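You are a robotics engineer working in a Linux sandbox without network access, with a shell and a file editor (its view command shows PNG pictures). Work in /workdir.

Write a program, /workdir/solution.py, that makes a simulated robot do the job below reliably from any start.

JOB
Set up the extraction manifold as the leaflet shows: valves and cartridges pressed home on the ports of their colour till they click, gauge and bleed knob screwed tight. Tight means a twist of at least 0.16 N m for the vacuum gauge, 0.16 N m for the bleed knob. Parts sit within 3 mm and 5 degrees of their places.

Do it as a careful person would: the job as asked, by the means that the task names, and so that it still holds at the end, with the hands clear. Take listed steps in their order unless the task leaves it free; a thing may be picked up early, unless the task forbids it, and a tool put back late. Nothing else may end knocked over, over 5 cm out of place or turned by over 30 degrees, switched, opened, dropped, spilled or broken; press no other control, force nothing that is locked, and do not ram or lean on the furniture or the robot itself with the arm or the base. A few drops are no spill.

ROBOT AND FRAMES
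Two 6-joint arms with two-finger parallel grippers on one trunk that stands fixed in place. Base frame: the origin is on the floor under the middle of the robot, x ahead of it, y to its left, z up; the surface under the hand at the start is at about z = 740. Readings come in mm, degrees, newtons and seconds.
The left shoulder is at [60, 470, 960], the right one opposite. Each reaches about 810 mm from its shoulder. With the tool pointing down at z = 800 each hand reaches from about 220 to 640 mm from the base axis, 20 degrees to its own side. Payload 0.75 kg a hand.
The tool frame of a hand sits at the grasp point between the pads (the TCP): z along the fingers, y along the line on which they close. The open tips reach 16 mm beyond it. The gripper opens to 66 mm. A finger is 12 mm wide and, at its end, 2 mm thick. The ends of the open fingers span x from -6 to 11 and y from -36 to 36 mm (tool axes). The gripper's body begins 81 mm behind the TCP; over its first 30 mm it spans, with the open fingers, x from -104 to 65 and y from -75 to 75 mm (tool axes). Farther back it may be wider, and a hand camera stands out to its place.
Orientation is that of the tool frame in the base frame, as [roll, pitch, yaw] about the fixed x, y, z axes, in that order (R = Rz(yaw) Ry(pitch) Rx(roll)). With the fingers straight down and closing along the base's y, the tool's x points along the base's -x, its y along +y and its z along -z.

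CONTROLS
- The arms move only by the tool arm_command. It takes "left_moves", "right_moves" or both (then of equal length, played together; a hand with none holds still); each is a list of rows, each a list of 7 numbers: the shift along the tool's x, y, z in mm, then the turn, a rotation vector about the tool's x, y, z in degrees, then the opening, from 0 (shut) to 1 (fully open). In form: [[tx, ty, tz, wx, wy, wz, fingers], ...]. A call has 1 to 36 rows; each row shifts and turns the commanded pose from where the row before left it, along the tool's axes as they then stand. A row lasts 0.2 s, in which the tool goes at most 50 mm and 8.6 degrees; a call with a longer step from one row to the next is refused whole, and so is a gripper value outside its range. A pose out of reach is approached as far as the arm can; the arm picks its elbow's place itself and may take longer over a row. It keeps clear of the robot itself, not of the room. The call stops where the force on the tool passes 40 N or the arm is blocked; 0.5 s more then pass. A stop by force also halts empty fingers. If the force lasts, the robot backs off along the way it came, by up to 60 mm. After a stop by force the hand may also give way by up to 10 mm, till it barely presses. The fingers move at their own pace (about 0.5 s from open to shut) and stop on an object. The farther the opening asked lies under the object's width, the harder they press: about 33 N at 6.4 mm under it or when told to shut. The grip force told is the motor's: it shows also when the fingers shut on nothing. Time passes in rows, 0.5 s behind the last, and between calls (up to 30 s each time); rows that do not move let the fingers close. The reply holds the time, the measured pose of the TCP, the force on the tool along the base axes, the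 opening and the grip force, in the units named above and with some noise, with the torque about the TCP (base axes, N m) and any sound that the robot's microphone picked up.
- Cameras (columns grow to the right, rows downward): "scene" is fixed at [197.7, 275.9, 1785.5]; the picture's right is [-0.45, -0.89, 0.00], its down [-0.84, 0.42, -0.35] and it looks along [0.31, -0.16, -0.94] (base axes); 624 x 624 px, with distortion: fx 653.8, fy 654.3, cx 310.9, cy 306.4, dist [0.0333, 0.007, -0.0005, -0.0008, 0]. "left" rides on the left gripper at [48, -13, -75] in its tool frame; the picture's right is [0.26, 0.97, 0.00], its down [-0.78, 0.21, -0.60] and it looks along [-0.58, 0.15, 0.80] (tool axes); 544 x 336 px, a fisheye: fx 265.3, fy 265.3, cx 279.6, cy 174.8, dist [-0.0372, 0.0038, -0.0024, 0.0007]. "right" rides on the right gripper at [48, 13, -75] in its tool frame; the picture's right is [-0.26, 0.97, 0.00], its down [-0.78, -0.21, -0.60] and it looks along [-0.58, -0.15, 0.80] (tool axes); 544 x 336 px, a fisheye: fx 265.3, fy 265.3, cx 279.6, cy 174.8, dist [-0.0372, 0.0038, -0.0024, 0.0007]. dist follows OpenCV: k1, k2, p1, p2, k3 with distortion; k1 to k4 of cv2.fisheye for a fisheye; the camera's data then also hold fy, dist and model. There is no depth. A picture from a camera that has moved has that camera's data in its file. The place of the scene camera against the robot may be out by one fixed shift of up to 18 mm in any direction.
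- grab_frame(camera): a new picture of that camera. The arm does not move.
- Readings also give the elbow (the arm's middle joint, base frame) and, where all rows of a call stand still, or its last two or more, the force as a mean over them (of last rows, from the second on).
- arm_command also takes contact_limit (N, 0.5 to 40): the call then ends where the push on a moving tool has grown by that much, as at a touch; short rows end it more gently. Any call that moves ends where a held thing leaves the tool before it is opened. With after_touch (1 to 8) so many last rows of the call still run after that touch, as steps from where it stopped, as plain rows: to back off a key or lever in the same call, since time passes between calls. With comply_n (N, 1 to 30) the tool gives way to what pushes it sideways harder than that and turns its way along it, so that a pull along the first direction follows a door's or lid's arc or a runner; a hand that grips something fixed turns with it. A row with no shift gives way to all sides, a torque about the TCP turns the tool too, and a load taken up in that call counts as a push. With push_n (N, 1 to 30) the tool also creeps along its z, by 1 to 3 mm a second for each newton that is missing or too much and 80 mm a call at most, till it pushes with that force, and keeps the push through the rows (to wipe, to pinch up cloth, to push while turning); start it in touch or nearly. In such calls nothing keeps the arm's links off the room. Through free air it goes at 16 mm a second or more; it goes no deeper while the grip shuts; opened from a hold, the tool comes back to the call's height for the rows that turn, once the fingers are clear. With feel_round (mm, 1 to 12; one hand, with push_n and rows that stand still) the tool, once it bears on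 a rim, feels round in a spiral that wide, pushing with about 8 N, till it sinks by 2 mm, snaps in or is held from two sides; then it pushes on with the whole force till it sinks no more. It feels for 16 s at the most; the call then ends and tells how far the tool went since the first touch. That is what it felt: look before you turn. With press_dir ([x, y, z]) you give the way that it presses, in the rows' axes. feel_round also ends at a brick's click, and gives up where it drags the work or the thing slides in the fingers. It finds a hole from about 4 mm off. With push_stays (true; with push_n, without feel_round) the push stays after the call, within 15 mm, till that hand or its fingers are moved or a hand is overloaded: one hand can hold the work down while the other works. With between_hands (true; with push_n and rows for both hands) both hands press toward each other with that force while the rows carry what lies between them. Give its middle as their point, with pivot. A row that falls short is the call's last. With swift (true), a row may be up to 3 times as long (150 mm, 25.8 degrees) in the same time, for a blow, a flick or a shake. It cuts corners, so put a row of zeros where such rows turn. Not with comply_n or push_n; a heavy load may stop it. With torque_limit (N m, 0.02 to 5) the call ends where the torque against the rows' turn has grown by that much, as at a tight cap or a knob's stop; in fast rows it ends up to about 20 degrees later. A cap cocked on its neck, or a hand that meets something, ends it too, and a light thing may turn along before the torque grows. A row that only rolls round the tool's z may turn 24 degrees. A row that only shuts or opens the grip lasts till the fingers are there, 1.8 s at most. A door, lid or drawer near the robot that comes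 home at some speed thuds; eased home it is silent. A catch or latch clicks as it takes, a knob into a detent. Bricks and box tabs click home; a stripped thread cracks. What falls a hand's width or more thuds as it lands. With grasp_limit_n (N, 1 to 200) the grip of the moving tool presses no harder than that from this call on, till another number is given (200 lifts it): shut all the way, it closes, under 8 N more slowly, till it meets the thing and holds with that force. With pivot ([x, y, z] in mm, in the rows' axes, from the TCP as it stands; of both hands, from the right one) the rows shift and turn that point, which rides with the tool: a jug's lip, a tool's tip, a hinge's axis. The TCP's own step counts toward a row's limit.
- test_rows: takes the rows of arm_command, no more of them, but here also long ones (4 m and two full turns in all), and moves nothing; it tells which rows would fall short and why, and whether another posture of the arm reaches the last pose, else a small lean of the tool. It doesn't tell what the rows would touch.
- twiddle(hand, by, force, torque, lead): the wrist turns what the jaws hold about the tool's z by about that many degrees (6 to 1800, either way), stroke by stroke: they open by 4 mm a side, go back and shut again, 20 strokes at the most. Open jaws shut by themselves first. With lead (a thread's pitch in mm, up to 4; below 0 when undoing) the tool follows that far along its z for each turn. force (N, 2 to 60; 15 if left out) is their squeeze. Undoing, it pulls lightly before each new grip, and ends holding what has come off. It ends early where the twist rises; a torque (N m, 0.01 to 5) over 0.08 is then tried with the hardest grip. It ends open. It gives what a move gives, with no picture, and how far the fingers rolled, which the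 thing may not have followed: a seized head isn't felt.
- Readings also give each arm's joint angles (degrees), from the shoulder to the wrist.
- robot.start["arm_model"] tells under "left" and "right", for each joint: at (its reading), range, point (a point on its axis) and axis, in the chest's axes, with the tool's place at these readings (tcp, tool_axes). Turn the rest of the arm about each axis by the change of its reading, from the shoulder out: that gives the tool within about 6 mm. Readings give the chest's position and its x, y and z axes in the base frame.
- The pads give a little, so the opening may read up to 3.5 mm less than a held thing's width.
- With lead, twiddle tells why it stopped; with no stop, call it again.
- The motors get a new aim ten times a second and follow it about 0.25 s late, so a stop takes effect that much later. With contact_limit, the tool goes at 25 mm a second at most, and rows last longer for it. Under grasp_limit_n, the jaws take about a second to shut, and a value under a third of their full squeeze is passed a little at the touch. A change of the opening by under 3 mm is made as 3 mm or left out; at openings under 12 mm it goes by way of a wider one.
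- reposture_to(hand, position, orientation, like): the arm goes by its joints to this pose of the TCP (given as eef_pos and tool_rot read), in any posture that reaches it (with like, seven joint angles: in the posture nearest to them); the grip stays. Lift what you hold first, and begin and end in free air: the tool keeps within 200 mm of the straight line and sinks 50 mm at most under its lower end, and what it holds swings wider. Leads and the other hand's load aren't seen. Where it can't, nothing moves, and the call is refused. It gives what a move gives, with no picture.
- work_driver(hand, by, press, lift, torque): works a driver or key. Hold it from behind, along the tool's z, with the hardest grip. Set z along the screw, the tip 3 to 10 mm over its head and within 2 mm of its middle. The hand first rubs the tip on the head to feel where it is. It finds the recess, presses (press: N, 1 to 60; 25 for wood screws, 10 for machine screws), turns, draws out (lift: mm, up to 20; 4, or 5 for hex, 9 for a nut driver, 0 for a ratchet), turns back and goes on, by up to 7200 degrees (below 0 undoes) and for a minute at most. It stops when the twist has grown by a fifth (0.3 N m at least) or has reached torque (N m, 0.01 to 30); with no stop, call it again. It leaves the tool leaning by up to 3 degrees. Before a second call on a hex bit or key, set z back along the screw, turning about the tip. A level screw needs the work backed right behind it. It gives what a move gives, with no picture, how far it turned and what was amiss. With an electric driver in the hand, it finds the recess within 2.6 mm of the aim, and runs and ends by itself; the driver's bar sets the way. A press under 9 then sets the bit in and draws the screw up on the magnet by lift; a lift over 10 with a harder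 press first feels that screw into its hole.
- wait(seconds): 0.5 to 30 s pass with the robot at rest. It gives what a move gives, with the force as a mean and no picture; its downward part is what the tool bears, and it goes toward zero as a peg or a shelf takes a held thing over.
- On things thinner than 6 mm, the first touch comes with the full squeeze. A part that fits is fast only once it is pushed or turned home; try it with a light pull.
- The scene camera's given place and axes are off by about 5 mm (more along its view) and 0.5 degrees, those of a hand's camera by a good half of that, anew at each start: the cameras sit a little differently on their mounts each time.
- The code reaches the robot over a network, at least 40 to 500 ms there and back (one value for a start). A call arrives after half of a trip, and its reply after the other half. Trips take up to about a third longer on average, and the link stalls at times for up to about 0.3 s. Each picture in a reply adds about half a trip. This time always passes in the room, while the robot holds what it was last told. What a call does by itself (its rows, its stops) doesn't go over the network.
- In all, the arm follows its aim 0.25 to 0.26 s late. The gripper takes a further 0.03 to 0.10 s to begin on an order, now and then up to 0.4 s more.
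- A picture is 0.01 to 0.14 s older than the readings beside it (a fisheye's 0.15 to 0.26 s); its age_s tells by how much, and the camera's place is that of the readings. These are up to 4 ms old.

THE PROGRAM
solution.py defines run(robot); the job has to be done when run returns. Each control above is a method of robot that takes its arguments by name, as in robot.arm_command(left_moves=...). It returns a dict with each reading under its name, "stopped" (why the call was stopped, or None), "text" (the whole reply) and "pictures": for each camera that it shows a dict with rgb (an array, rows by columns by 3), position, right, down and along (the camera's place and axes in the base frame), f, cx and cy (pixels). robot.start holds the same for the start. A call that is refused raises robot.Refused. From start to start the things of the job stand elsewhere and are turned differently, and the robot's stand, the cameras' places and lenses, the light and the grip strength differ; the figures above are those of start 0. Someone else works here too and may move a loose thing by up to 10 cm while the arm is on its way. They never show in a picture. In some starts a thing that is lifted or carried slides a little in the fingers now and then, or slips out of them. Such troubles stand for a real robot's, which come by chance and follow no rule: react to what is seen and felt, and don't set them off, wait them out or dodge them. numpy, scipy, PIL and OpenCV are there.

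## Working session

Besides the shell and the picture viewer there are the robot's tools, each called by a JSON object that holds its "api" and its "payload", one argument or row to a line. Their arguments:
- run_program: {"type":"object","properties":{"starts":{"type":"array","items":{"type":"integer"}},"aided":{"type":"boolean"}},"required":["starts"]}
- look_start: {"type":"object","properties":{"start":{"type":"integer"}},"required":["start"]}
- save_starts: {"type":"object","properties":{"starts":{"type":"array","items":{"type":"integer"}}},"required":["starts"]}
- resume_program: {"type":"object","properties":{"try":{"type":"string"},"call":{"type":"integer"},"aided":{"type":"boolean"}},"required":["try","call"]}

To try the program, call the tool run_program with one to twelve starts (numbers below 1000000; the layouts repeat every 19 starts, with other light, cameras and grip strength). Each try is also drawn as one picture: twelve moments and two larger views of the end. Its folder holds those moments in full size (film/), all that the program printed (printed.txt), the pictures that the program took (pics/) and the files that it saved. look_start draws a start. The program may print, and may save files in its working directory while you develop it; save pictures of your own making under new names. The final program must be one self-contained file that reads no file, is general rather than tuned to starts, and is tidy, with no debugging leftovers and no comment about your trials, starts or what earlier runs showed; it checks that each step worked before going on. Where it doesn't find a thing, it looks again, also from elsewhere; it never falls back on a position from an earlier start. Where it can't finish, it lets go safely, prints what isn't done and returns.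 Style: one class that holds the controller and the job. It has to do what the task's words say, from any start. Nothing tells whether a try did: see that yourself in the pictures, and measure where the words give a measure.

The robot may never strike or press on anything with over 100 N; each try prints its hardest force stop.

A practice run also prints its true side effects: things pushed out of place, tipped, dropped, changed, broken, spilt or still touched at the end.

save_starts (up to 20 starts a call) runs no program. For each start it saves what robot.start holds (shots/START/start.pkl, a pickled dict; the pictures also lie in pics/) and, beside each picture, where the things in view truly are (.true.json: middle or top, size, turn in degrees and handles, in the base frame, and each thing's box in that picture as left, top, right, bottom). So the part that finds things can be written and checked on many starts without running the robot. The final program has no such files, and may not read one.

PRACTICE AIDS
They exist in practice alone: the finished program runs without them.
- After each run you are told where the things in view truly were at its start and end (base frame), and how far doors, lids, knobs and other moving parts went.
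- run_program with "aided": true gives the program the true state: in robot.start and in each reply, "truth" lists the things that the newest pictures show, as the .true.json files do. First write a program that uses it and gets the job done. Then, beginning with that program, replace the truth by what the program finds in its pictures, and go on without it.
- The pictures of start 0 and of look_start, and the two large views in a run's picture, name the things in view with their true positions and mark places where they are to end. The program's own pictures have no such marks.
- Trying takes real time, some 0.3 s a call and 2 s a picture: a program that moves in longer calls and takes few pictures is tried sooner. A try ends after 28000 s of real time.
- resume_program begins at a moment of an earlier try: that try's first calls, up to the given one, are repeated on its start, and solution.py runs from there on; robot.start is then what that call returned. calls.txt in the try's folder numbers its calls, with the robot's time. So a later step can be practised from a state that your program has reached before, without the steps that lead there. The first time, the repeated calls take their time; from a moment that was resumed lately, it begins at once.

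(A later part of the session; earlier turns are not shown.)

View /workdir/runs/002_start0/film.png

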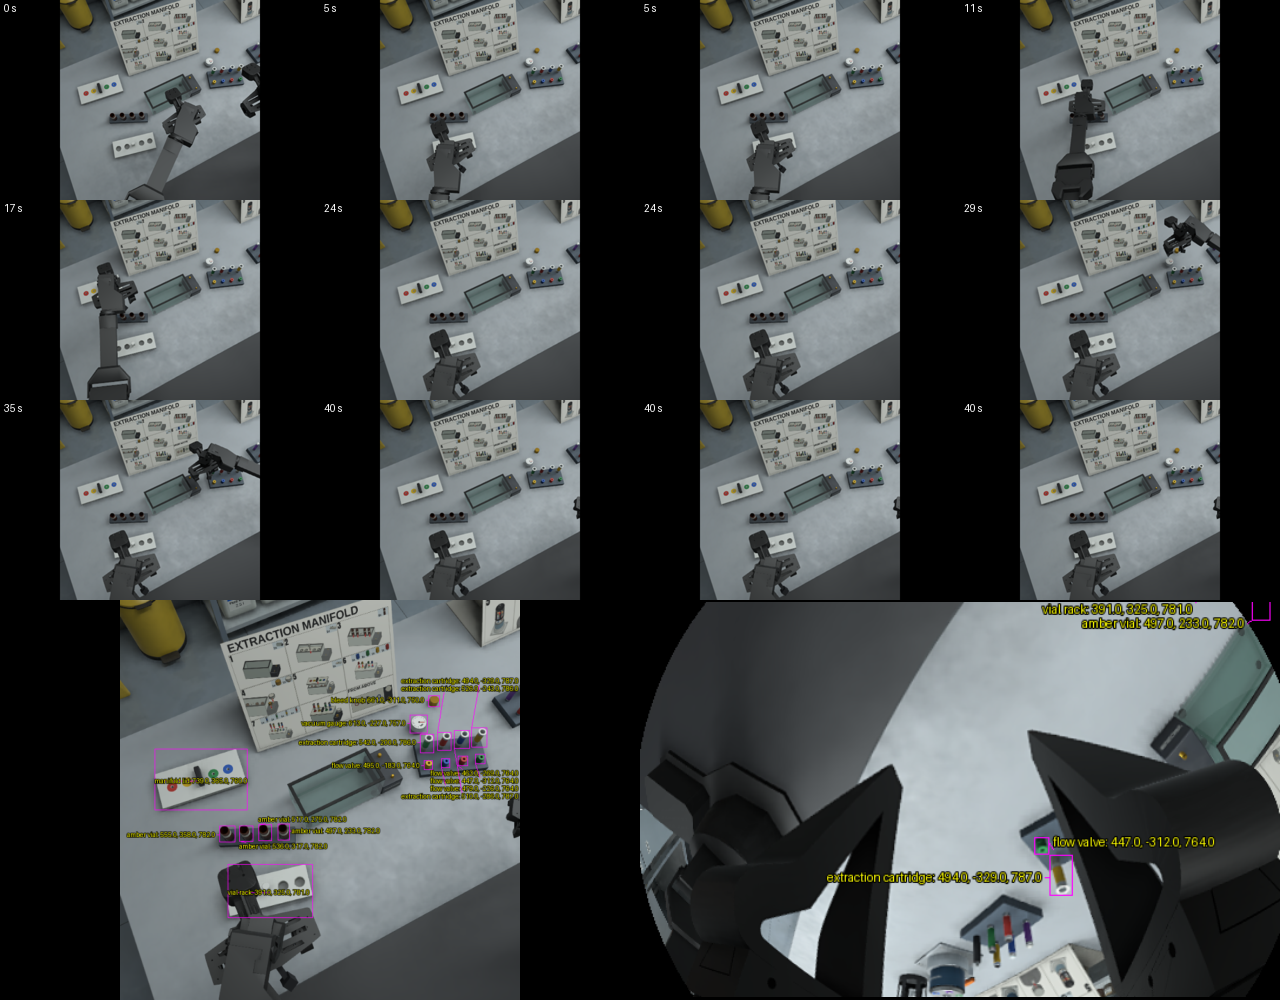

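```bash
cd /workdir; cat > dv.py <<'EOF'
import numpy as np, cv2, pickle, json, glob
from scipy.spatial.transform import Rotation as Rot
from PIL import Image
np.set_printoptions(precision=2,suppress=True,linewidth=160)
def load_pic(path):
    d=json.load(open(path[:-4]+'.json'))
    for k in('position','right','down','along','dist'): d[k]=np.array(d[k],float)
    d['rgb']=np.array(Image.open(path).convert('RGB'))
    return d
def camR(p):
    R=np.stack([p['right'],p['down'],p['along']],1); u,_,v=np.linalg.svd(R); return u@v
def K(p): return np.array([[p['f'],0,p['cx']],[0,p['fy'],p['cy']],[0,0,1]])
def proj(p,X):
    X=np.atleast_2d(X); c=(X-p['position'])@camR(p)
    if p['model']=='fisheye':
        r=np.hypot(c[:,0],c[:,1]); th=np.arctan2(r,c[:,2]); k=p['dist']
        td=th*(1+k[0]*th**2+k[1]*th**4+k[2]*th**6+k[3]*th**8)
        s=td/np.maximum(r,1e-9)
        return np.stack([p['f']*c[:,0]*s+p['cx'],p['fy']*c[:,1]*s+p['cy']],1)
    return cv2.projectPoints(c,np.zeros(3),np.zeros(3),K(p),p['dist'])[0][:,0]
def ray(p,uv):
    uv=np.atleast_2d(np.array(uv,float))
    if p['model']=='fisheye':
        x=(uv[:,0]-p['cx'])/p['f']; y=(uv[:,1]-p['cy'])/p['fy']; td=np.hypot(x,y); th=td.copy(); k=p['dist']
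        for _ in range(20): th=td/(1+k[0]*th**2+k[1]*th**4+k[2]*th**6+k[3]*th**8)
        s=np.sin(th)/np.maximum(td,1e-9); d=np.stack([x*s,y*s,np.cos(th)],1)
    else:
        n=cv2.undistortPoints(uv[:,None],K(p),p['dist'])[:,0]; d=np.c_[n,np.ones(len(n))]; d/=np.linalg.norm(d,axis=1)[:,None]
    return d@camR(p).T
def onz(p,uv,z):
    d=ray(p,uv); return p['position']+d*((z-p['position'][2])/d[:,2])[:,None]
def ortho(p,z,x0,x1,y0,y1,s=1.0):
    xs=np.arange(x1,x0,-1/s); ys=np.arange(y1,y0,-1/s)
    X,Y=np.meshgrid(xs,ys,indexing='ij')
    uv=proj(p,np.c_[X.ravel(),Y.ravel(),np.full(X.size,z)]).reshape(*X.shape,2).astype(np.float32)
    return cv2.remap(p['rgb'],uv[...,0],uv[...,1],cv2.INTER_CUBIC)
def start(s): return pickle.load(open(f'shots/{s}/start.pkl','rb'))
def sheet(ims,cols,path,scale=1):
    ims=[cv2.resize(i,None,fx=scale,fy=scale,interpolation=cv2.INTER_CUBIC) if scale!=1 else i for i in ims]
    h=max(i.shape[0] for i in ims); w=max(i.shape[1] for i in ims)
    W=np.zeros((h*((len(ims)+cols-1)//cols),w*cols,3),np.uint8)
    for k,i in enumerate(ims):
        if i.ndim==2: i=np.dstack([i]*3)
        W[(k//cols)*h:(k//cols)*h+i.shape[0],(k%cols)*w:(k%cols)*w+i.shape[1]]=i
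    Image.fromarray(W).save(path)
EOF
python3 -c "
from dv import *
ims=[]
for s in range(19):
    p=start(s)['pictures']['scene']
    o=ortho(p,825,400,700,-200,220,0.8).copy()
    for x in range(400,700,50): cv2.line(o,(0,int((700-x)*.8)),(8 if x%100 else 336,int((700-x)*.8)),(255,255,0),1)
    for y in range(-200,220,100): cv2.line(o,(int((220-y)*.8),0),(int((220-y)*.8),240),(255,255,0) if y else (255,0,0),1)
    cv2.putText(o,str(s),(3,15),0,0.6,(255,0,0),2)
    ims.append(o)
sheet(ims,4,'v/tanks.png')
m=start(0)['arm_model']['left']
P=np.array(m['point']); print(np.linalg.norm(np.diff(P,axis=0),axis=1), np.linalg.norm(P[5]-P[3]), np.linalg.norm(np.array(m['tcp'])-P[5]))
"
```

```text
[ 48.     0.   305.89 200.02 100.04 104.71] 300.056478017056 199.72208190382955
```

View /workdir/v/tanks.png

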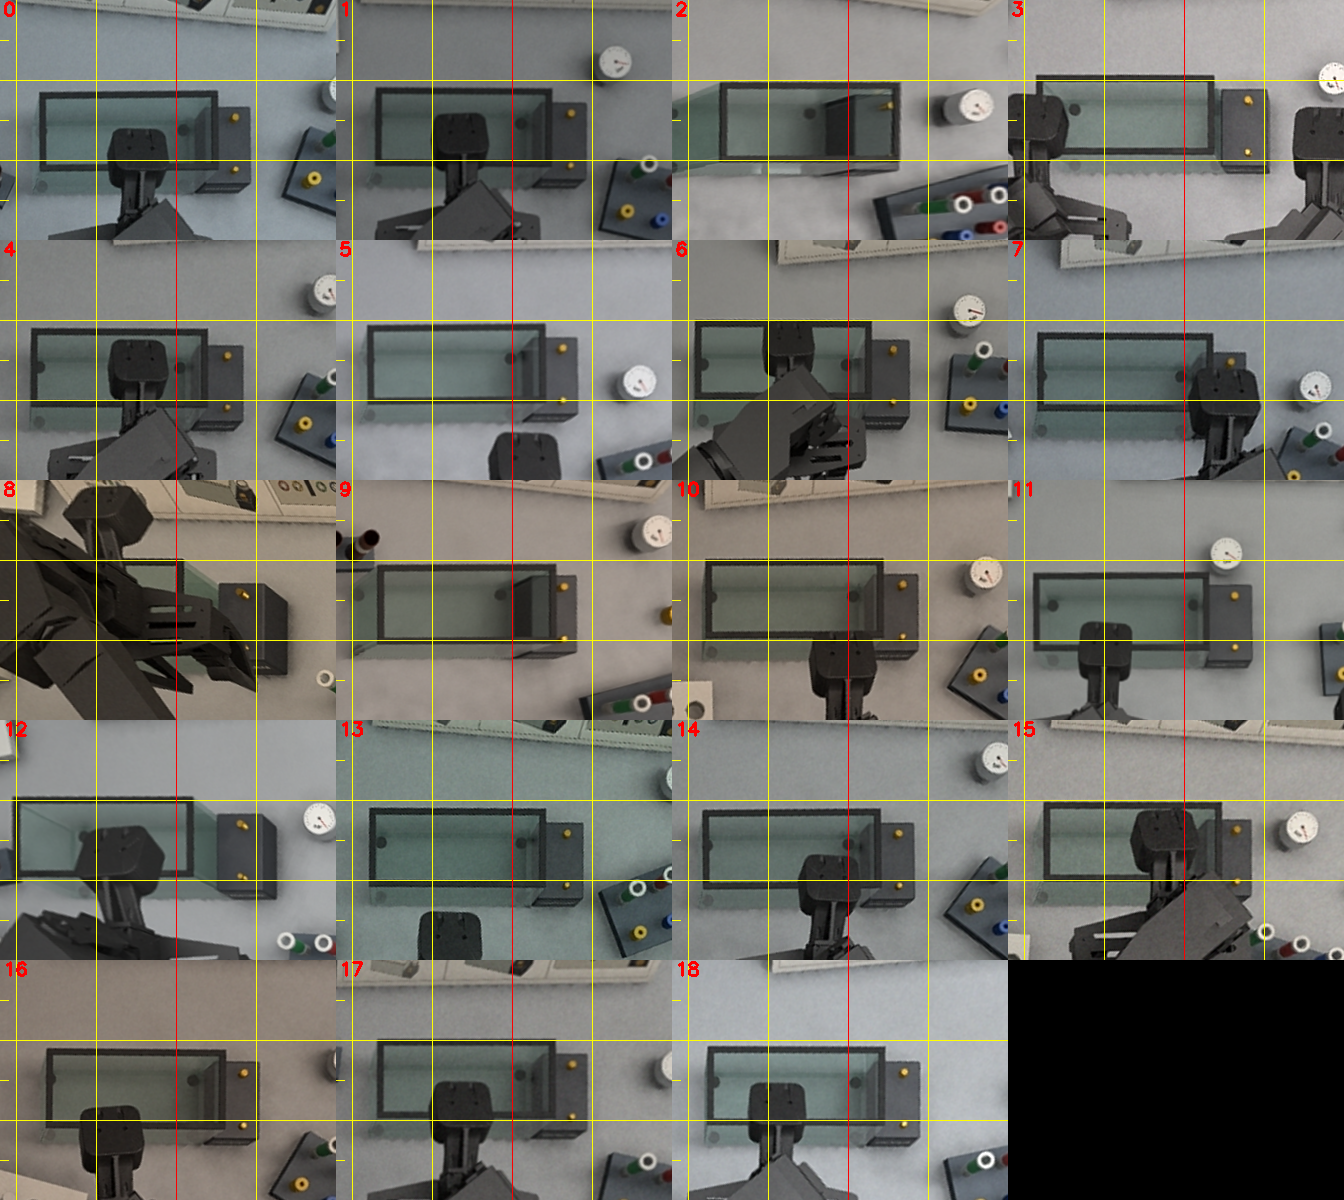

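```bash
cd /workdir; cat > xbase.py <<'EOF'
import numpy as np, pickle, time
from scipy.spatial.transform import Rotation as Rot
np.set_printoptions(precision=2,suppress=True,linewidth=200)
def rpy(a): return Rot.from_euler('xyz',a,degrees=True).as_matrix()
SH={'left':np.array([60,470,960.]),'right':np.array([60,-470,960.])}
def ori(az,t):
    az,t=np.radians([az,t])
    z=np.array([np.sin(t)*np.cos(az),np.sin(t)*np.sin(az),-np.cos(t)]); y=np.array([-np.sin(az),np.cos(az),0])
    return np.stack([np.cross(y,z),y,z],1)
class X:
    def __init__(s,robot):
        s.robot=robot; s.log=[]; s.r=robot.start
        s.cmd={h:[np.array(robot.start[h+'_eef_pos']),rpy(robot.start[h+'_tool_rot'])] for h in('left','right')}
        s.g={'left':1.,'right':1.}
    def move(s,h,p,R=None,g=None,tag='',step=35,hold=0,quiet=False,**kw):
        p0,R0=s.cmd[h]
        if R is None: R=R0
        if g is None: g=s.g[h]
        s.g[h]=g
        p=np.array(p,float)
        assert np.linalg.norm(p-199.7*R[:,2]-SH[h])<600,(tag,np.linalg.norm(p-199.7*R[:,2]-SH[h]))
        rv=Rot.from_matrix(R0.T@R).as_rotvec(degrees=True)
        n=int(max(1,np.ceil(np.linalg.norm(p-p0)/step),np.ceil(np.linalg.norm(rv)/7)))
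        rows=[];Rc=R0
        for i in range(n):
            rows.append([*(Rc.T@(p-p0)/n),*(rv/n),g])
            Rc=Rc@Rot.from_rotvec(rv/n,degrees=True).as_matrix()
        rows+=[[0]*6+[g]]*hold
        r=s.robot.arm_command(**{h+'_moves':[[float(x) for x in q] for q in rows]},**kw)
        s.cmd[h]=[p,R]; s.r=r
        e=np.array(r[h+'_eef_pos'])-p
        er=Rot.from_matrix(rpy(r[h+'_tool_rot'])@R.T).as_rotvec(degrees=True)
        if not quiet: print(tag,h,'t',r['time'],'pos',r[h+'_eef_pos'],'err',e.round(1),er.round(1),'F',r[h+'_contact_force'],r[h+'_wrist_torque'],'q',r[h+'_joint angles'],'gap',r[h+'_finger_gap'],r['stopped'],s.extra(r))
        s.log.append(dict(tag=tag,h=h,p=p,R=R,r=r))
        return r
    def extra(s,r):
        return [l for l in r['text'].split('\n') if not l.startswith(('left_','right_','time','chest','left joints','right joints'))]
    def shot(s,c,tag=''):
        r=s.robot.grab_frame(camera=c)
        s.log.append(dict(tag=tag,cam=c,pic=r['pictures'][c],r=s.r,truth=r.get('truth')))
        return r['pictures'][c]
    def save(s): pickle.dump(s.log,open('log.pkl','wb'))
EOF
cat xbase.py > solution.py; cat >> solution.py <<'EOF'
def run(robot):
    x=X(robot)
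    x.move('left',[300,330,1000],ori(0,0)); x.move('right',[300,-400,1000],ori(0,0)); x.shot('scene')
    for tag,p,R in [('rack',[370,325,900],ori(0,0)),('rack',[385,325,850],ori(-13,0)),('rack',[330,325,830],ori(-13,25)),('vial',[470,296,880],ori(-25,20)),('vial',[517,275,850],ori(-25,0)),('vial',[490,285,850],ori(-25,30)),
                    ('lid',[640,365,900],ori(0,20)),('lid',[700,365,870],ori(0,30)),('lid',[735,365,815],ori(-7,35)),('up',[600,300,950],ori(0,20)),('tank',[480,120,950],ori(-40,15)),('tank',[540,70,930],ori(-40,25)),('tank',[500,70,950],ori(0,25)),('back',[350,330,1000],ori(0,0))]:
        x.move('left',p,R,tag=tag); x.shot('left',tag)
    for tag,p,R in [('tray',[450,-255,900],ori(0,0)),('tray',[463,-269,830],ori(-20,0)),('tray',[440,-260,810],ori(-20,30)),('up',[450,-255,900],ori(0,0)),('gauge',[600,-227,870],ori(20,15)),('gauge',[613,-227,800],ori(20,10)),('gauge',[600,-215,790],ori(-30,20)),('up',[600,-227,870],ori(20,15)),('knob',[661,-311,790],ori(15,15)),('up',[600,-227,900],ori(20,20)),
                    ('blk',[500,-100,900],ori(40,15)),('blk',[520,-90,870],ori(40,25)),('blk',[490,-110,850],ori(40,30)),('back',[350,-330,1000],ori(0,0))]:
        x.move('right',p,R,tag=tag); x.shot('right',tag)
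    p=np.array([280,-330,900.])
    for g in (1,0.7,0.4,0.2,0.0):
        x.move('right',p,ori(0,0),g,tag='g',hold=3); x.shot('right','g')
    for ax in range(3):
        for sg in (1,-1):
            for k in range(6):
                p[ax]+=sg*2; x.move('right',p,tag='step%d'%ax)
    x.move('right',[280,-330,770],tag='pre')
    for z in range(765,725,-4):
        r=x.move('right',[280,-330,z],tag='press')
        if r['stopped'] or abs(r['right_contact_force'][2])>28: break
    x.move('right',[280,-330,850],tag='up')
    x.save()
EOF
```

```text
(no output)
```

{"api": "run_program", "payload": {
  "starts": [0],
  "aided": true
}}

```text
start 0: the program ran to its end; ended at 118 s after 113 calls; force stops 1, the hardest at 43 N; side effects: none; picture: runs/003_start0/film.png
truly, at the start (base frame, mm): vial rack middle [391.0, 325.0, 781.0], turned -103.0 degrees; amber vial middle [555.0, 358.0, 782.0], turned -115.0 degrees; amber vial middle [536.0, 317.0, 782.0], turned -115.0 degrees; amber vial middle [517.0, 275.0, 782.0], turned -115.0 degrees; amber vial middle [497.0, 233.0, 782.0], turned -115.0 degrees; manifold lid middle [739.0, 365.0, 760.0], turned -97.0 degrees; flow valve middle [463.0, -269.0, 764.0], turned -110.0 degrees; flow valve middle [495.0, -183.0, 764.0], turned -110.0 degrees; flow valve middle [447.0, -312.0, 764.0], turned -110.0 degrees; flow valve middle [479.0, -226.0, 764.0], turned -110.0 degrees; extraction cartridge middle [526.0, -243.0, 786.0], turned -110.0 degrees; extraction cartridge middle [494.0, -329.0, 787.0], turned -110.0 degrees; extraction cartridge middle [542.0, -200.0, 786.0], turned -110.0 degrees; extraction cartridge middle [510.0, -286.0, 787.0], turned -110.0 degrees; vacuum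 gauge middle [613.0, -227.0, 757.0], turned -79.0 degrees; bleed knob middle [661.0, -311.0, 750.0], turned -106.0 degrees
truly, at the end (base frame, mm): vial rack middle [391.0, 325.0, 781.0], turned -103.0 degrees; amber vial middle [555.0, 358.0, 782.0], turned -115.0 degrees; amber vial middle [536.0, 317.0, 782.0], turned -115.0 degrees; amber vial middle [517.0, 275.0, 782.0], turned -115.0 degrees; amber vial middle [497.0, 233.0, 782.0], turned -115.0 degrees; manifold lid middle [739.0, 365.0, 760.0], turned -97.0 degrees; flow valve middle [463.0, -269.0, 764.0], turned -110.0 degrees; flow valve middle [495.0, -183.0, 764.0], turned -110.0 degrees; flow valve middle [447.0, -312.0, 765.0], turned -110.0 degrees; flow valve middle [479.0, -226.0, 764.0], turned -110.0 degrees; extraction cartridge middle [526.0, -243.0, 787.0], turned -107.0 degrees; extraction cartridge middle [494.0, -329.0, 787.0], turned -110.0 degrees; extraction cartridge middle [542.0, -200.0, 786.0], turned -110.0 degrees; extraction cartridge middle [510.0, -286.0, 787.0], turned -110.0 degrees; vacuum gauge middle [613.0, -227.0, 757.0], turned -79.0 degrees; bleed knob middle [661.0, -311.0, 750.0], turned -106.0 degrees
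 0.6] [0.4 0.5 0.2] F [1.1, 1.3, 1.2] [-0.16, 0.27, -0.01] q [32.2, -9.7, 0.0, 131.9, 0.8, 58.2, 31.6] gap 0.0 None []
step2 right t 107.1 pos [280.9, -328.1, 906.5] err [0.9 1.9 2.5] [0.6 0.2 0.2] F [2.4, 1.0, 2.4] [-0.15, 0.22, 0.03] q [32.2, -9.7, 0.0, 131.9, 0.8, 57.7, 31.6] gap 0.0 None []
step2 right t 108.1 pos [281.5, -327.7, 905.6] err [1.5 2.3 3.6] [ 0.8 -0.1  0.2] F [1.3, 1.9, 5.1] [-0.19, 0.25, 0.01] q [32.2, -9.7, 0.0, 132.1, 0.8, 57.2, 31.6] gap 0.0 None []
step2 right t 109.0 pos [281.1, -327.9, 903.7] err [1.1 2.1 3.7] [ 0.9 -0.3  0.2] F [0.6, 0.7, 3.8] [-0.14, 0.2, -0.02] q [32.2, -9.7, 0.0, 132.4, 0.8, 56.6, 31.6] gap 0.0 None []
pre right t 110.6 pos [285.3, -326.2, 775.2] err [5.3 3.8 5.2] [ 1.  -0.3  0.3] F [1.2, 1.9, 3.8] [-0.16, 0.15, 0.04] q [32.0, 12.7, 0.0, 139.4, 1.4, 27.2, 30.4] gap 0.0 None []
press right t 111.5 pos [285.4, -326.5, 769.1] err [5.4 3.5 4.1] [ 1.  -0.3  0.2] F [2.7, 0.5, 3.8] [-0.18, 0.23, 0.06] q [32.0, 13.9, 0.0, 139.4, 1.5, 25.9, 30.4] gap 0.0 None []
press right t 112.5 pos [285.2, -326.3, 764.0] err [5.2 3.7 3. ] [ 1.  -0.3  0.1] F [2.3, 1.2, 4.3] [-0.18, 0.21, 0.04] q [32.0, 15.0, 0.0, 139.5, 1.6, 24.8, 30.4] gap 0.0 None []
press right t 113.5 pos [285.0, -326.5, 760.2] err [5.  3.5 3.2] [ 1.  -0.3  0.1] F [2.4, 0.7, 4.5] [-0.16, 0.24, 0.06] q [32.0, 15.8, 0.0, 139.5, 1.6, 24.0, 30.4] gap 0.0 None []
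press right t 114.4 pos [284.6, -326.0, 756.3] err [4.6 4.  3.3] [ 1.  -0.4  0.2] F [3.2, 0.6, 3.3] [-0.15, 0.22, 0.06] q [32.2, 16.6, 0.0, 139.6, 1.7, 23.0, 30.4] gap 0.0 None []
press right t 115.4 pos [284.4, -326.1, 755.9] err [4.4 3.9 6.9] [ 1.  -0.4  0.2] F [-1.5, -5.7, 20.4] [-0.25, 0.42, 0.01] q [32.2, 16.7, 0.0, 139.6, 1.7, 22.9, 30.4] gap 0.0 None []
press right t 116.7 pos [284.4, -324.0, 756.1] err [ 4.4  6.  11.1] [ 1.1 -0.7  0.1] F [-2.1, -4.0, -0.4] [0.25, -0.22, -0.04] q [32.6, 16.6, 0.0, 139.6, 1.6, 22.6, 31.0] gap 5.5 stopped in row 1 (right hand): the force on the tool passed its limit at 43 N (the readings are from after the stop); the commanded pose is now the measured one ['stops so far: 1, the hardest at 43 N', 'stopped in row 1 (right hand): the force on the tool passed its limit at 43 N (the readings are from after the stop); the commanded pose is now the measured one']
up right t 118.0 pos [282.3, -330.9, 849.8] err [ 2.3 -0.9 -0.2] [0.3 0.5 0.2] F [-1.3, 0.5, -5.8] [0.16, -0.17, -0.05] q [31.7, -1.7, 0.0, 136.6, 0.7, 45.4, 30.9] gap 0.0 None ['stops so far: 1, the hardest at 43 N']
```

```bash
cd /workdir; ls runs/003_start0; cat runs/003_start0/printed.txt | cut -c1-200 | sed 's/None \[\]//'; python3 -c "
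from dv import *
L=pickle.load(open('runs/003_start0/log.pkl','rb'))
S=[l for l in L if 'pic' in l]
print([(i,l['tag']) for i,l in enumerate(S)])
sheet([l['pic']['rgb'] for l in S[1:7]],2,'v/a.png',1.5)
sheet([l['pic']['rgb'] for l in S[7:10]+S[11:14]],2,'v/b.png',1.5)
sheet([S[i]['pic']['rgb'] for i in (15,16,17,20,21,23)],2,'v/c.png',1.5)
sheet([S[i]['pic']['rgb'] for i in (25,26,27,29,31,33)],2,'v/d.png',1.5)
"
```

```text
calls.txt
film
film.png
log.pkl
pics
printed.txt
solution.py
 left t 1.9 pos [304.5, 327.5, 1000.7] err [ 4.5 -2.5  0.7] [-0.2  0.2  0. ] F [6.4, -4.5, 1.4] [-0.09, -0.23, 0.01] q [30.0, -13.0, 0.0, 115.6, 0.3, 77.6, 29.9] gap 65.9 
 right t 4.5 pos [300.6, -399.6, 1000.3] err [0.6 0.4 0.3] [ 0.4  0.8 -0. ] F [6.6, 2.6, 3.3] [-0.12, 0.24, -0.01] q [15.9, -18.8, 0.0, 120.9, 0.6, 78.5, 15.7] gap 65.9 
rack left t 6.5 pos [367.5, 324.2, 903.1] err [-2.5 -0.8  3.1] [-0.3  0.3  0. ] F [-7.5, 2.7, -0.3] [0.12, 0.18, 0.0] q [25.1, 4.4, 0.0, 116.0, 0.5, 59.8, 24.8] gap 65.9 
rack left t 8.0 pos [387.6, 321.9, 857.5] err [ 2.6 -3.1  7.5] [-0.7 -0.5  0.1] F [1.4, -0.8, 3.3] [0.12, 0.16, -0.02] q [24.1, 12.0, 0.0, 115.9, 0.6, 51.5, 10.8] gap 65.9 
rack left t 10.1 pos [333.5, 324.8, 827.4] err [ 3.5 -0.2 -2.6] [-0.4  0.5  0.3] F [7.1, -4.1, -2.7] [0.1, 0.1, 0.07] q [33.1, 0.9, 0.0, 145.5, -37.9, 13.0, 55.9] gap 65.9 
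vial left t 12.2 pos [465.9, 296.9, 879.0] err [-4.1  0.9 -1. ] [-0.6 -0.1 -0.2] F [-7.7, 2.5, -0.6] [-0.04, -0.15, -0.04] q [22.5, 13.2, 0.0, 111.9, 2.3, 34.8, -4.3] gap 65.9 
vial left t 13.9 pos [515.5, 273.6, 851.1] err [-1.5 -1.4  1.1] [-0.9 -0.2  0.2] F [-9.6, 4.3, -0.1] [-0.07, -0.08, -0.01] q [23.0, 34.8, 0.0, 79.2, 0.8, 65.5, -2.1] gap 65.9 
vial left t 16.1 pos [488.9, 282.3, 840.4] err [-1.1 -2.7 -9.6] [ 0.1  1.6 -0.2] F [8.0, -4.0, -3.8] [0.03, 0.13, -0.02] q [22.9, 19.4, 0.0, 114.2, 5.2, 18.0, -6.8] gap 65.9 
lid left t 18.4 pos [636.6, 363.4, 896.4] err [-3.4 -1.6 -3.6] [-0.8  0.3 -0.5] F [-13.6, 2.9, -0.4] [-0.09, -0.12, -0.01] q [11.5, 37.5, 0.0, 67.5, -3.6, 55.6, 12.6] gap 65.9 
lid left t 19.9 pos [695.0, 363.1, 866.6] err [-5.  -1.9 -3.4] [-1.   1.2 -0.3] F [-15.3, 2.7, 0.0] [0.0, 0.22, 0.05] q [10.9, 46.9, 0.0, 58.5, -5.9, 46.3, 13.7] gap 65.9 
lid left t 21.5 pos [732.6, 361.5, 813.6] err [-2.4 -3.5 -1.4] [-0.6  1.  -0.1] F [-17.1, 2.4, 1.8] [0.07, 0.18, -0.04] q [9.4, 57.1, 0.0, 51.1, -1.0, 37.7, 3.1] gap 65.9 
up left t 23.8 pos [603.2, 300.8, 931.9] err [  3.2   0.8 -18.1] [-0.3  1.5  0. ] F [13.6, -4.1, 0.6] [-0.11, -0.13, -0.08] q [19.4, 33.2, 0.0, 67.8, -6.6, 61.6, 21.6] gap 65.9 
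tank left t 26.4 pos [479.3, 123.9, 942.7] err [-0.7  3.9 -7.3] [0.3 0.5 0.5] F [-7.4, 6.4, -3.6] [-0.06, -0.19, 0.01] q [39.5, 29.5, 0.0, 71.3, 0.1, 65.0, -0.1] gap 65.9 
tank left t 28.1 pos [534.7, 73.6, 931.8] err [-5.3  3.6  1.8] [0.1 0.7 0.1] F [-12.6, 10.3, -1.5] [0.19, 0.12, -0.04] q [39.7, 40.0, 0.0, 57.3, 0.5, 58.3, -0.3] gap 65.9 
tank left t 30.4 pos [499.2, 72.5, 936.0] err [ -0.8   2.5 -14. ] [ 0.8  1.2 -0.3] F [-4.3, 5.7, -5.1] [-0.16, -0.07, -0.05] q [48.1, 40.1, 0.0, 56.0, -19.2, 69.0, 52.2] gap 65.9 
back left t 33.3 pos [355.3, 328.3, 997.8] err [ 5.3 -1.7 -2.2] [-0.3  0.4  0.1] F [8.0, -4.8, 1.0] [-0.05, -0.22, -0.02] q [25.4, -4.5, 0.0, 107.2, 0.5, 77.6, 25.3] gap 65.9 
tray right t 35.8 pos [446.8, -254.6, 901.2] err [-3.2  0.4  1.2] [ 0.6  0.3 -0.1] F [-7.8, -5.3, -0.7] [0.03, 0.03, -0.03] q [28.8, 21.7, 0.0, 91.0, 0.7, 67.3, 28.6] gap 65.9 
tray right t 37.5 pos [463.7, -264.1, 836.2] err [0.7 4.9 6.2] [0.8 0.  0.6] F [0.8, 1.2, 3.5] [-0.06, 0.27, -0.01] q [26.7, 28.9, 0.0, 92.8, 0.8, 58.0, 45.6] gap 65.9 
tray right t 39.8 pos [438.6, -260.5, 801.5] err [-1.4 -0.5 -8.5] [-0.5  1.2 -0.5] F [6.7, 6.4, -3.8] [-0.2, 0.06, -0.19] q [40.4, 25.8, 0.0, 113.6, -47.1, 35.9, 98.4] gap 65.9 
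up right t 42.1 pos [447.5, -252.4, 899.4] err [-2.5  2.6 -0.6] [ 0.5 -0.1  0.1] F [-8.3, -4.3, -0.5] [0.08, -0.21, -0.02] q [29.1, 21.9, 0.0, 91.1, 0.4, 66.7, 28.8] gap 65.9 
gauge right t 44.2 pos [593.6, -227.0, 873.2] err [-6.4  0.   3.2] [ 0.4  1.  -0.2] F [-11.1, -5.0, 0.7] [-0.15, 0.23, 0.02] q [24.7, 42.6, 0.0, 61.7, -0.7, 61.6, 5.2] gap 65.9 
gauge right t 45.9 pos [610.4, -224.6, 801.3] err [-2.6  2.4  1.3] [ 0.5  0.5 -0.1] F [-16.1, -5.9, 0.4] [0.07, -0.23, -0.01] q [24.1, 55.5, 0.0, 50.6, -0.1, 64.3, 4.2] gap 65.9 
gauge right t 48.7 pos [599.1, -214.7, 786.9] err [-0.9  0.3 -3.1] [0.5 0.9 0.4] F [-11.3, -8.5, 1.6] [0.22, -0.1, 0.06] q [30.8, 55.4, 0.0, 55.1, -18.9, 61.1, 68.4] gap 65.9 
up right t 51.4 pos [595.3, -225.7, 845.3] err [ -4.7   1.3 -24.7] [-0.4  2.2 -0.1] F [1.7, -0.3, -3.9] [0.09, -0.23, -0.01] q [24.8, 45.8, 0.0, 60.8, -0.8, 60.6, 5.2] gap 65.9 
knob right t 53.4 pos [654.8, -306.4, 789.5] err [-6.2  4.6 -0.5] [0.3 1.  0.3] F [-14.6, -4.5, 2.6] [-0.06, 0.19, 0.0] q [15.2, 56.5, 0.0, 51.4, 0.7, 58.0, -0.4] gap 65.9 
up right t 55.5 pos [600.9, -226.1, 880.4] err [  0.9   0.9 -19.6] [0.1 1.7 0.1] F [13.0, 6.4, -2.2] [0.16, -0.22, 0.01] q [24.5, 40.7, 0.0, 64.5, -0.9, 56.4, 4.9] gap 65.9 
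blk right t 57.6 pos [499.0, -102.1, 888.2] err [ -1.   -2.1 -11.8] [-0.6  1.3 -0.4] F [-4.0, -3.4, -3.2] [0.12, -0.27, -0.04] q [39.8, 38.9, 0.0, 65.3, 0.4, 62.2, 0.1] gap 65.9 
blk right t 59.1 pos [519.6, -85.8, 870.9] err [-0.4  4.2  0.9] [0.1 0.6 0.3] F [4.2, 3.4, 1.9] [-0.05, 0.15, -0.01] q [39.7, 38.8, 0.0, 71.5, 0.9, 45.2, -1.0] gap 65.9 
blk right t 60.7 pos [488.5, -110.5, 833.4] err [ -1.5  -0.5 -16.6] [-1.   1.8 -0.2] F [8.9, 7.6, -3.3] [-0.16, 0.15, -0.01] q [39.9, 33.8, 0.0, 89.9, 0.4, 28.3, -0.1] gap 65.9 
back right t 63.6 pos [352.1, -324.4, 994.0] err [ 2.1  5.6 -6. ] [0.2 0.4 0.5] F [7.3, 3.8, 1.0] [0.13, -0.2, -0.04] q [26.2, -4.5, 0.0, 108.0, 0.4, 76.8, 25.6] gap 65.9 
g right t 66.1 pos [280.8, -327.8, 899.1] err [ 0.8  2.2 -0.9] [-0.   0.8 -0. ] F [7.4, 3.4, -0.3] [-0.13, 0.22, -0.02] q [32.5, -8.3, 0.0, 132.0, 0.5, 57.0, 32.2] gap 65.9 
g right t 68.2 pos [280.0, -327.7, 899.1] err [ 0.   2.3 -0.9] [ 0.2  0.9 -0. ] F [4.9, 4.1, 0.0] [-0.18, 0.2, -0.01] q [32.4, -8.4, 0.0, 132.1, 0.7, 57.0, 31.9] gap 46.0 
g right t 70.4 pos [280.1, -327.8, 899.0] err [ 0.1  2.2 -1. ] [ 0.3  0.6 -0. ] F [6.6, 3.5, -0.6] [-0.11, 0.24, 0.03] q [32.4, -8.5, 0.0, 132.3, 0.7, 56.7, 32.0] gap 26.0 
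g right t 72.3 pos [279.9, -327.8, 899.0] err [-0.1  2.2 -1. ] [ 0.3  0.6 -0. ] F [2.1, 1.9, -2.7] [0.05, -0.12, -0.02] q [32.4, -8.6, 0.0, 132.3, 0.7, 56.7, 32.0] gap 13.0 
g right t 74.4 pos [279.9, -327.9, 899.1] err [-0.1  2.1 -0.9] [ 0.3  0.6 -0. ] F [2.8, 1.2, -3.0] [0.09, -0.17, 0.02] q [32.4, -8.6, 0.0, 132.3, 0.7, 56.7, 32.0] gap 0.0 
step0 right t 75.8 pos [280.2, -328.2, 899.2] err [-1.8  1.8 -0.8] [0.3 0.6 0.1] F [-2.3, -0.5, -2.8] [0.08, -0.19, 0.02] q [32.3, -8.6, 0.0, 132.3, 0.7, 56.7, 31.8] gap 0.0 
step0 right t 76.7 pos [281.8, -329.5, 899.5] err [-2.2  0.5 -0.5] [0.3 0.6 0.1] F [-4.9, -4.3, -1.0] [-0.02, -0.04, 0.0] q [31.9, -8.6, 0.0, 132.3, 0.7, 56.7, 31.3] gap 0.0 
step0 right t 77.7 pos [284.1, -329.5, 900.8] err [-1.9  0.5  0.8] [0.5 0.3 0.2] F [-4.6, -1.5, -1.3] [0.01, -0.05, 0.02] q [31.6, -8.6, 0.0, 132.0, 0.7, 56.7, 31.0] gap 0.0 
step0 right t 78.6 pos [285.3, -329.5, 901.7] err [-2.7  0.5  1.7] [0.6 0.2 0.2] F [-6.5, -1.4, -0.6] [-0.07, -0.02, 0.01] q [31.5, -8.5, 0.0, 131.8, 0.7, 56.7, 30.8] gap 0.0 
step0 right t 79.5 pos [287.1, -329.5, 900.9] err [-2.9  0.5  0.9] [0.5 0.3 0.2] F [-6.4, -2.8, -0.6] [-0.06, 0.07, 0.04] q [31.3, -8.2, 0.0, 131.5, 0.7, 56.7, 30.6] gap 0.0 
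step0 right t 80.5 pos [289.9, -329.2, 901.3] err [-2.1  0.8  1.3] [0.6 0.2 0.2] F [-6.1, -3.3, 0.5] [-0.07, 0.01, 0.02] q [31.1, -7.9, 0.0, 131.0, 0.7, 56.7, 30.4] gap 0.0 
step0 right t 81.5 pos [290.8, -329.4, 901.9] err [0.8 0.6 1.9] [0.6 0.1 0.2] F [-2.7, -1.5, 0.6] [-0.07, -0.04, 0.02] q [31.0, -7.8, 0.0, 130.9, 0.7, 56.7, 30.3] gap 0.0 
step0 right t 82.4 pos [290.5, -328.5, 901.9] err [2.5 1.5 1.9] [0.6 0.1 0.2] F [1.5, 0.5, 0.6] [-0.04, -0.02, 0.01] q [31.1, -7.8, 0.0, 130.9, 0.7, 56.7, 30.5] gap 0.0 
step0 right t 83.4 pos [288.2, -329.1, 900.4] err [2.2 0.9 0.4] [0.5 0.4 0.2] F [5.1, 1.9, 2.0] [-0.2, 0.28, 0.04] q [31.2, -7.8, 0.0, 131.3, 0.7, 56.7, 30.6] gap 0.0 
step0 right t 84.3 pos [285.9, -329.3, 898.9] err [ 1.9  0.7 -1.1] [0.3 0.6 0.2] F [6.6, 3.1, -0.4] [-0.06, 0.07, 0.07] q [31.5, -7.8, 0.0, 131.6, 0.7, 56.7, 30.9] gap 0.0 
step0 right t 85.3 pos [283.4, -329.2, 898.6] err [ 1.4  0.8 -1.4] [0.2 0.7 0.2] F [7.9, 3.8, -0.8] [-0.08, 0.05, 0.07] q [31.8, -8.1, 0.0, 131.9, 0.7, 56.7, 31.1] gap 0.0 
step0 right t 86.2 pos [281.5, -328.2, 898.4] err [ 1.5  1.8 -1.6] [0.2 0.8 0.2] F [6.8, 3.8, -1.4] [-0.11, 0.08, 0.01] q [32.2, -8.2, 0.0, 132.1, 0.7, 56.7, 31.6] gap 0.0 
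step1 right t 87.2 pos [280.7, -326.9, 898.2] err [ 0.7  1.1 -1.8] [0.2 0.8 0.1] F [5.7, 3.0, 0.2] [-0.11, 0.15, 0.04] q [32.5, -8.2, 0.0, 132.2, 0.7, 56.7, 31.9] gap 0.0 
step1 right t 88.1 pos [279.5, -325.3, 898.1] err [-0.5  0.7 -1.9] [0.2 0.8 0.1] F [4.0, 1.4, -0.6] [-0.13, 0.14, 0.05] q [32.9, -8.2, 0.0, 132.2, 0.8, 56.7, 32.3] gap 0.0 
step1 right t 89.0 pos [279.0, -324.2, 898.2] err [-1.  -0.2 -1.8] [0.3 0.7 0.2] F [1.6, -1.0, -0.5] [-0.16, 0.19, 0.02] q [33.2, -8.3, 0.0, 132.2, 0.8, 56.6, 32.6] gap 0.0 
step1 right t 90.0 pos [278.5, -323.2, 898.3] err [-1.5 -1.2 -1.7] [0.3 0.7 0.2] F [2.2, 0.3, -1.3] [0.0, 0.01, 0.05] q [33.4, -8.3, 0.0, 132.2, 0.8, 56.5, 32.8] gap 0.0 
step1 right t 91.0 pos [277.9, -322.2, 898.4] err [-2.1 -2.2 -1.6] [0.3 0.6 0.1] F [-3.1, -3.9, -2.3] [-0.01, 0.01, 0.01] q [33.7, -8.3, 0.0, 132.2, 0.8, 56.5, 33.1] gap 0.0 
step1 right t 91.9 pos [277.9, -320.3, 898.9] err [-2.1 -2.3 -1.1] [0.4 0.6 0.1] F [-4.1, -3.8, 0.1] [-0.09, 0.13, -0.01] q [34.0, -8.3, 0.0, 132.0, 0.8, 56.5, 33.4] gap 0.0 
step1 right t 92.9 pos [278.1, -320.0, 899.1] err [-1.9  0.  -0.9] [0.4 0.5 0.1] F [-2.0, -2.4, -0.3] [-0.15, 0.22, 0.05] q [34.0, -8.3, 0.0, 132.0, 0.8, 56.5, 33.4] gap 0.0 
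step1 right t 93.8 pos [278.3, -319.9, 899.2] err [-1.7  2.1 -0.8] [0.4 0.5 0.1] F [-0.7, -0.1, -1.3] [-0.01, -0.02, -0.03] q [34.0, -8.3, 0.0, 132.0, 0.8, 56.5, 33.4] gap 0.0 
step1 right t 94.8 pos [279.6, -321.9, 899.4] err [-0.4  2.1 -0.6] [0.4 0.5 0.2] F [2.1, 1.4, 0.8] [-0.17, 0.17, 0.0] q [33.5, -8.3, 0.0, 132.0, 0.8, 56.5, 32.8] gap 0.0 
step1 right t 95.7 pos [279.9, -323.1, 899.2] err [-0.1  2.9 -0.8] [0.4 0.5 0.2] F [4.1, 3.4, 0.0] [0.02, -0.08, -0.02] q [33.3, -8.3, 0.0, 132.0, 0.8, 56.5, 32.6] gap 0.0 
step1 right t 96.7 pos [281.0, -324.9, 899.1] err [ 1.   3.1 -0.9] [0.4 0.5 0.2] F [4.5, 3.8, 0.0] [0.0, -0.01, -0.02] q [32.8, -8.3, 0.0, 132.0, 0.8, 56.5, 32.1] gap 0.0 
step1 right t 97.6 pos [280.7, -327.6, 897.9] err [ 0.7  2.4 -2.1] [0.3 0.7 0.2] F [6.5, 4.5, 0.7] [-0.13, 0.19, -0.01] q [32.4, -8.3, 0.0, 132.3, 0.8, 56.5, 31.7] gap 0.0 
step2 right t 98.6 pos [281.3, -328.1, 898.5] err [ 1.3  1.9 -3.5] [0.3 0.6 0.2] F [6.8, 3.5, -2.8] [0.06, -0.17, 0.0] q [32.2, -8.5, 0.0, 132.3, 0.8, 56.5, 31.5] gap 0.0 
step2 right t 99.5 pos [280.3, -328.7, 899.1] err [ 0.3  1.3 -4.9] [0.3 0.7 0.2] F [4.1, 2.4, -3.5] [0.09, -0.24, -0.02] q [32.2, -8.6, 0.0, 132.4, 0.8, 56.8, 31.5] gap 0.0 
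step2 right t 100.5 pos [278.6, -329.7, 901.0] err [-1.4  0.3 -5. ] [0.1 1.  0.2] F [1.4, 1.3, -5.4] [0.15, -0.27, -0.03] q [32.2, -9.0, 0.0, 132.4, 0.8, 57.5, 31.5] gap 0.0 
step2 right t 101.4 pos [277.6, -330.4, 902.1] err [-2.4 -0.4 -5.9] [-0.   1.2  0.2] F [-0.8, 0.1, -7.5] [0.13, -0.24, 0.01] q [32.2, -9.2, 0.0, 132.3, 0.8, 58.0, 31.5] gap 0.0 
step2 right t 102.4 pos [277.7, -330.2, 903.7] err [-2.3 -0.2 -6.3] [-0.   1.2  0.2] F [0.1, 1.1, -7.0] [0.14, -0.23, -0.06] q [32.2, -9.3, 0.0, 132.1, 0.8, 58.3, 31.5] gap 0.0 
step2 right t 103.3 pos [277.4, -330.4, 906.0] err [-2.6 -0.4 -6. ] [-0.   1.2  0.2] F [-1.2, 0.8, -5.5] [0.18, -0.23, -0.01] q [32.2, -9.7, 0.0, 131.9, 0.8, 58.8, 31.5] gap 0.0 
step2 right t 104.3 pos [277.6, -330.3, 906.3] err [-2.4 -0.3 -3.7] [-0.   1.2  0.2] F [0.9, -0.1, -2.4] [-0.07, 0.07, 0.07] q [32.2, -9.7, 0.0, 131.9, 0.8, 58.8, 31.6] gap 0.0 
step2 right t 105.2 pos [278.6, -329.9, 906.4] err [-1.4  0.1 -1.6] [0.2 0.9 0.2] F [2.1, 0.7, -1.1] [-0.15, 0.21, 0.07] q [32.2, -9.7, 0.0, 131.9, 0.8, 58.6, 31.6] gap 0.0 
step2 right t 106.2 pos [280.0, -328.9, 906.6] err [0.  1.1 0.6] [0.4 0.5 0.2] F [1.1, 1.3, 1.2] [-0.16, 0.27, -0.01] q [32.2, -9.7, 0.0, 131.9, 0.8, 58.2, 31.6] gap 0.0 
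step2 right t 107.1 pos [280.9, -328.1, 906.5] err [0.9 1.9 2.5] [0.6 0.2 0.2] F [2.4, 1.0, 2.4] [-0.15, 0.22, 0.03] q [32.2, -9.7, 0.0, 131.9, 0.8, 57.7, 31.6] gap 0.0 
step2 right t 108.1 pos [281.5, -327.7, 905.6] err [1.5 2.3 3.6] [ 0.8 -0.1  0.2] F [1.3, 1.9, 5.1] [-0.19, 0.25, 0.01] q [32.2, -9.7, 0.0, 132.1, 0.8, 57.2, 31.6] gap 0.0 
step2 right t 109.0 pos [281.1, -327.9, 903.7] err [1.1 2.1 3.7] [ 0.9 -0.3  0.2] F [0.6, 0.7, 3.8] [-0.14, 0.2, -0.02] q [32.2, -9.7, 0.0, 132.4, 0.8, 56.6, 31.6] gap 0.0 
pre right t 110.6 pos [285.3, -326.2, 775.2] err [5.3 3.8 5.2] [ 1.  -0.3  0.3] F [1.2, 1.9, 3.8] [-0.16, 0.15, 0.04] q [32.0, 12.7, 0.0, 139.4, 1.4, 27.2, 30.4] gap 0.0 
press right t 111.5 pos [285.4, -326.5, 769.1] err [5.4 3.5 4.1] [ 1.  -0.3  0.2] F [2.7, 0.5, 3.8] [-0.18, 0.23, 0.06] q [32.0, 13.9, 0.0, 139.4, 1.5, 25.9, 30.4] gap 0.0 
press right t 112.5 pos [285.2, -326.3, 764.0] err [5.2 3.7 3. ] [ 1.  -0.3  0.1] F [2.3, 1.2, 4.3] [-0.18, 0.21, 0.04] q [32.0, 15.0, 0.0, 139.5, 1.6, 24.8, 30.4] gap 0.0 
press right t 113.5 pos [285.0, -326.5, 760.2] err [5.  3.5 3.2] [ 1.  -0.3  0.1] F [2.4, 0.7, 4.5] [-0.16, 0.24, 0.06] q [32.0, 15.8, 0.0, 139.5, 1.6, 24.0, 30.4] gap 0.0 
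press right t 114.4 pos [284.6, -326.0, 756.3] err [4.6 4.  3.3] [ 1.  -0.4  0.2] F [3.2, 0.6, 3.3] [-0.15, 0.22, 0.06] q [32.2, 16.6, 0.0, 139.6, 1.7, 23.0, 30.4] gap 0.0 
press right t 115.4 pos [284.4, -326.1, 755.9] err [4.4 3.9 6.9] [ 1.  -0.4  0.2] F [-1.5, -5.7, 20.4] [-0.25, 0.42, 0.01] q [32.2, 16.7, 0.0, 139.6, 1.7, 22.9, 30.4] gap 0.0 
press right t 116.7 pos [284.4, -324.0, 756.1] err [ 4.4  6.  11.1] [ 1.1 -0.7  0.1] F [-2.1, -4.0, -0.4] [0.25, -0.22, -0.04] q [32.6, 16.6, 0.0, 139.6, 1.6, 22.6, 31.0] gap 5.5 stopped in row 1 (rig
up right t 118.0 pos [282.3, -330.9, 849.8] err [ 2.3 -0.9 -0.2] [0.3 0.5 0.2] F [-1.3, 0.5, -5.8] [0.16, -0.17, -0.05] q [31.7, -1.7, 0.0, 136.6, 0.7, 45.4, 30.9] gap 0.0 None ['stops so far: 1, the 
[(0, ''), (1, 'rack'), (2, 'rack'), (3, 'rack'), (4, 'vial'), (5, 'vial'), (6, 'vial'), (7, 'lid'), (8, 'lid'), (9, 'lid'), (10, 'up'), (11, 'tank'), (12, 'tank'), (13, 'tank'), (14, 'back'), (15, 'tray'), (16, 'tray'), (17, 'tray'), (18, 'up'), (19, 'gauge'), (20, 'gauge'), (21, 'gauge'), (22, 'up'), (23, 'knob'), (24, 'up'), (25, 'blk'), (26, 'blk'), (27, 'blk'), (28, 'back'), (29, 'g'), (30, 'g'), (31, 'g'), (32, 'g'), (33, 'g')]
```

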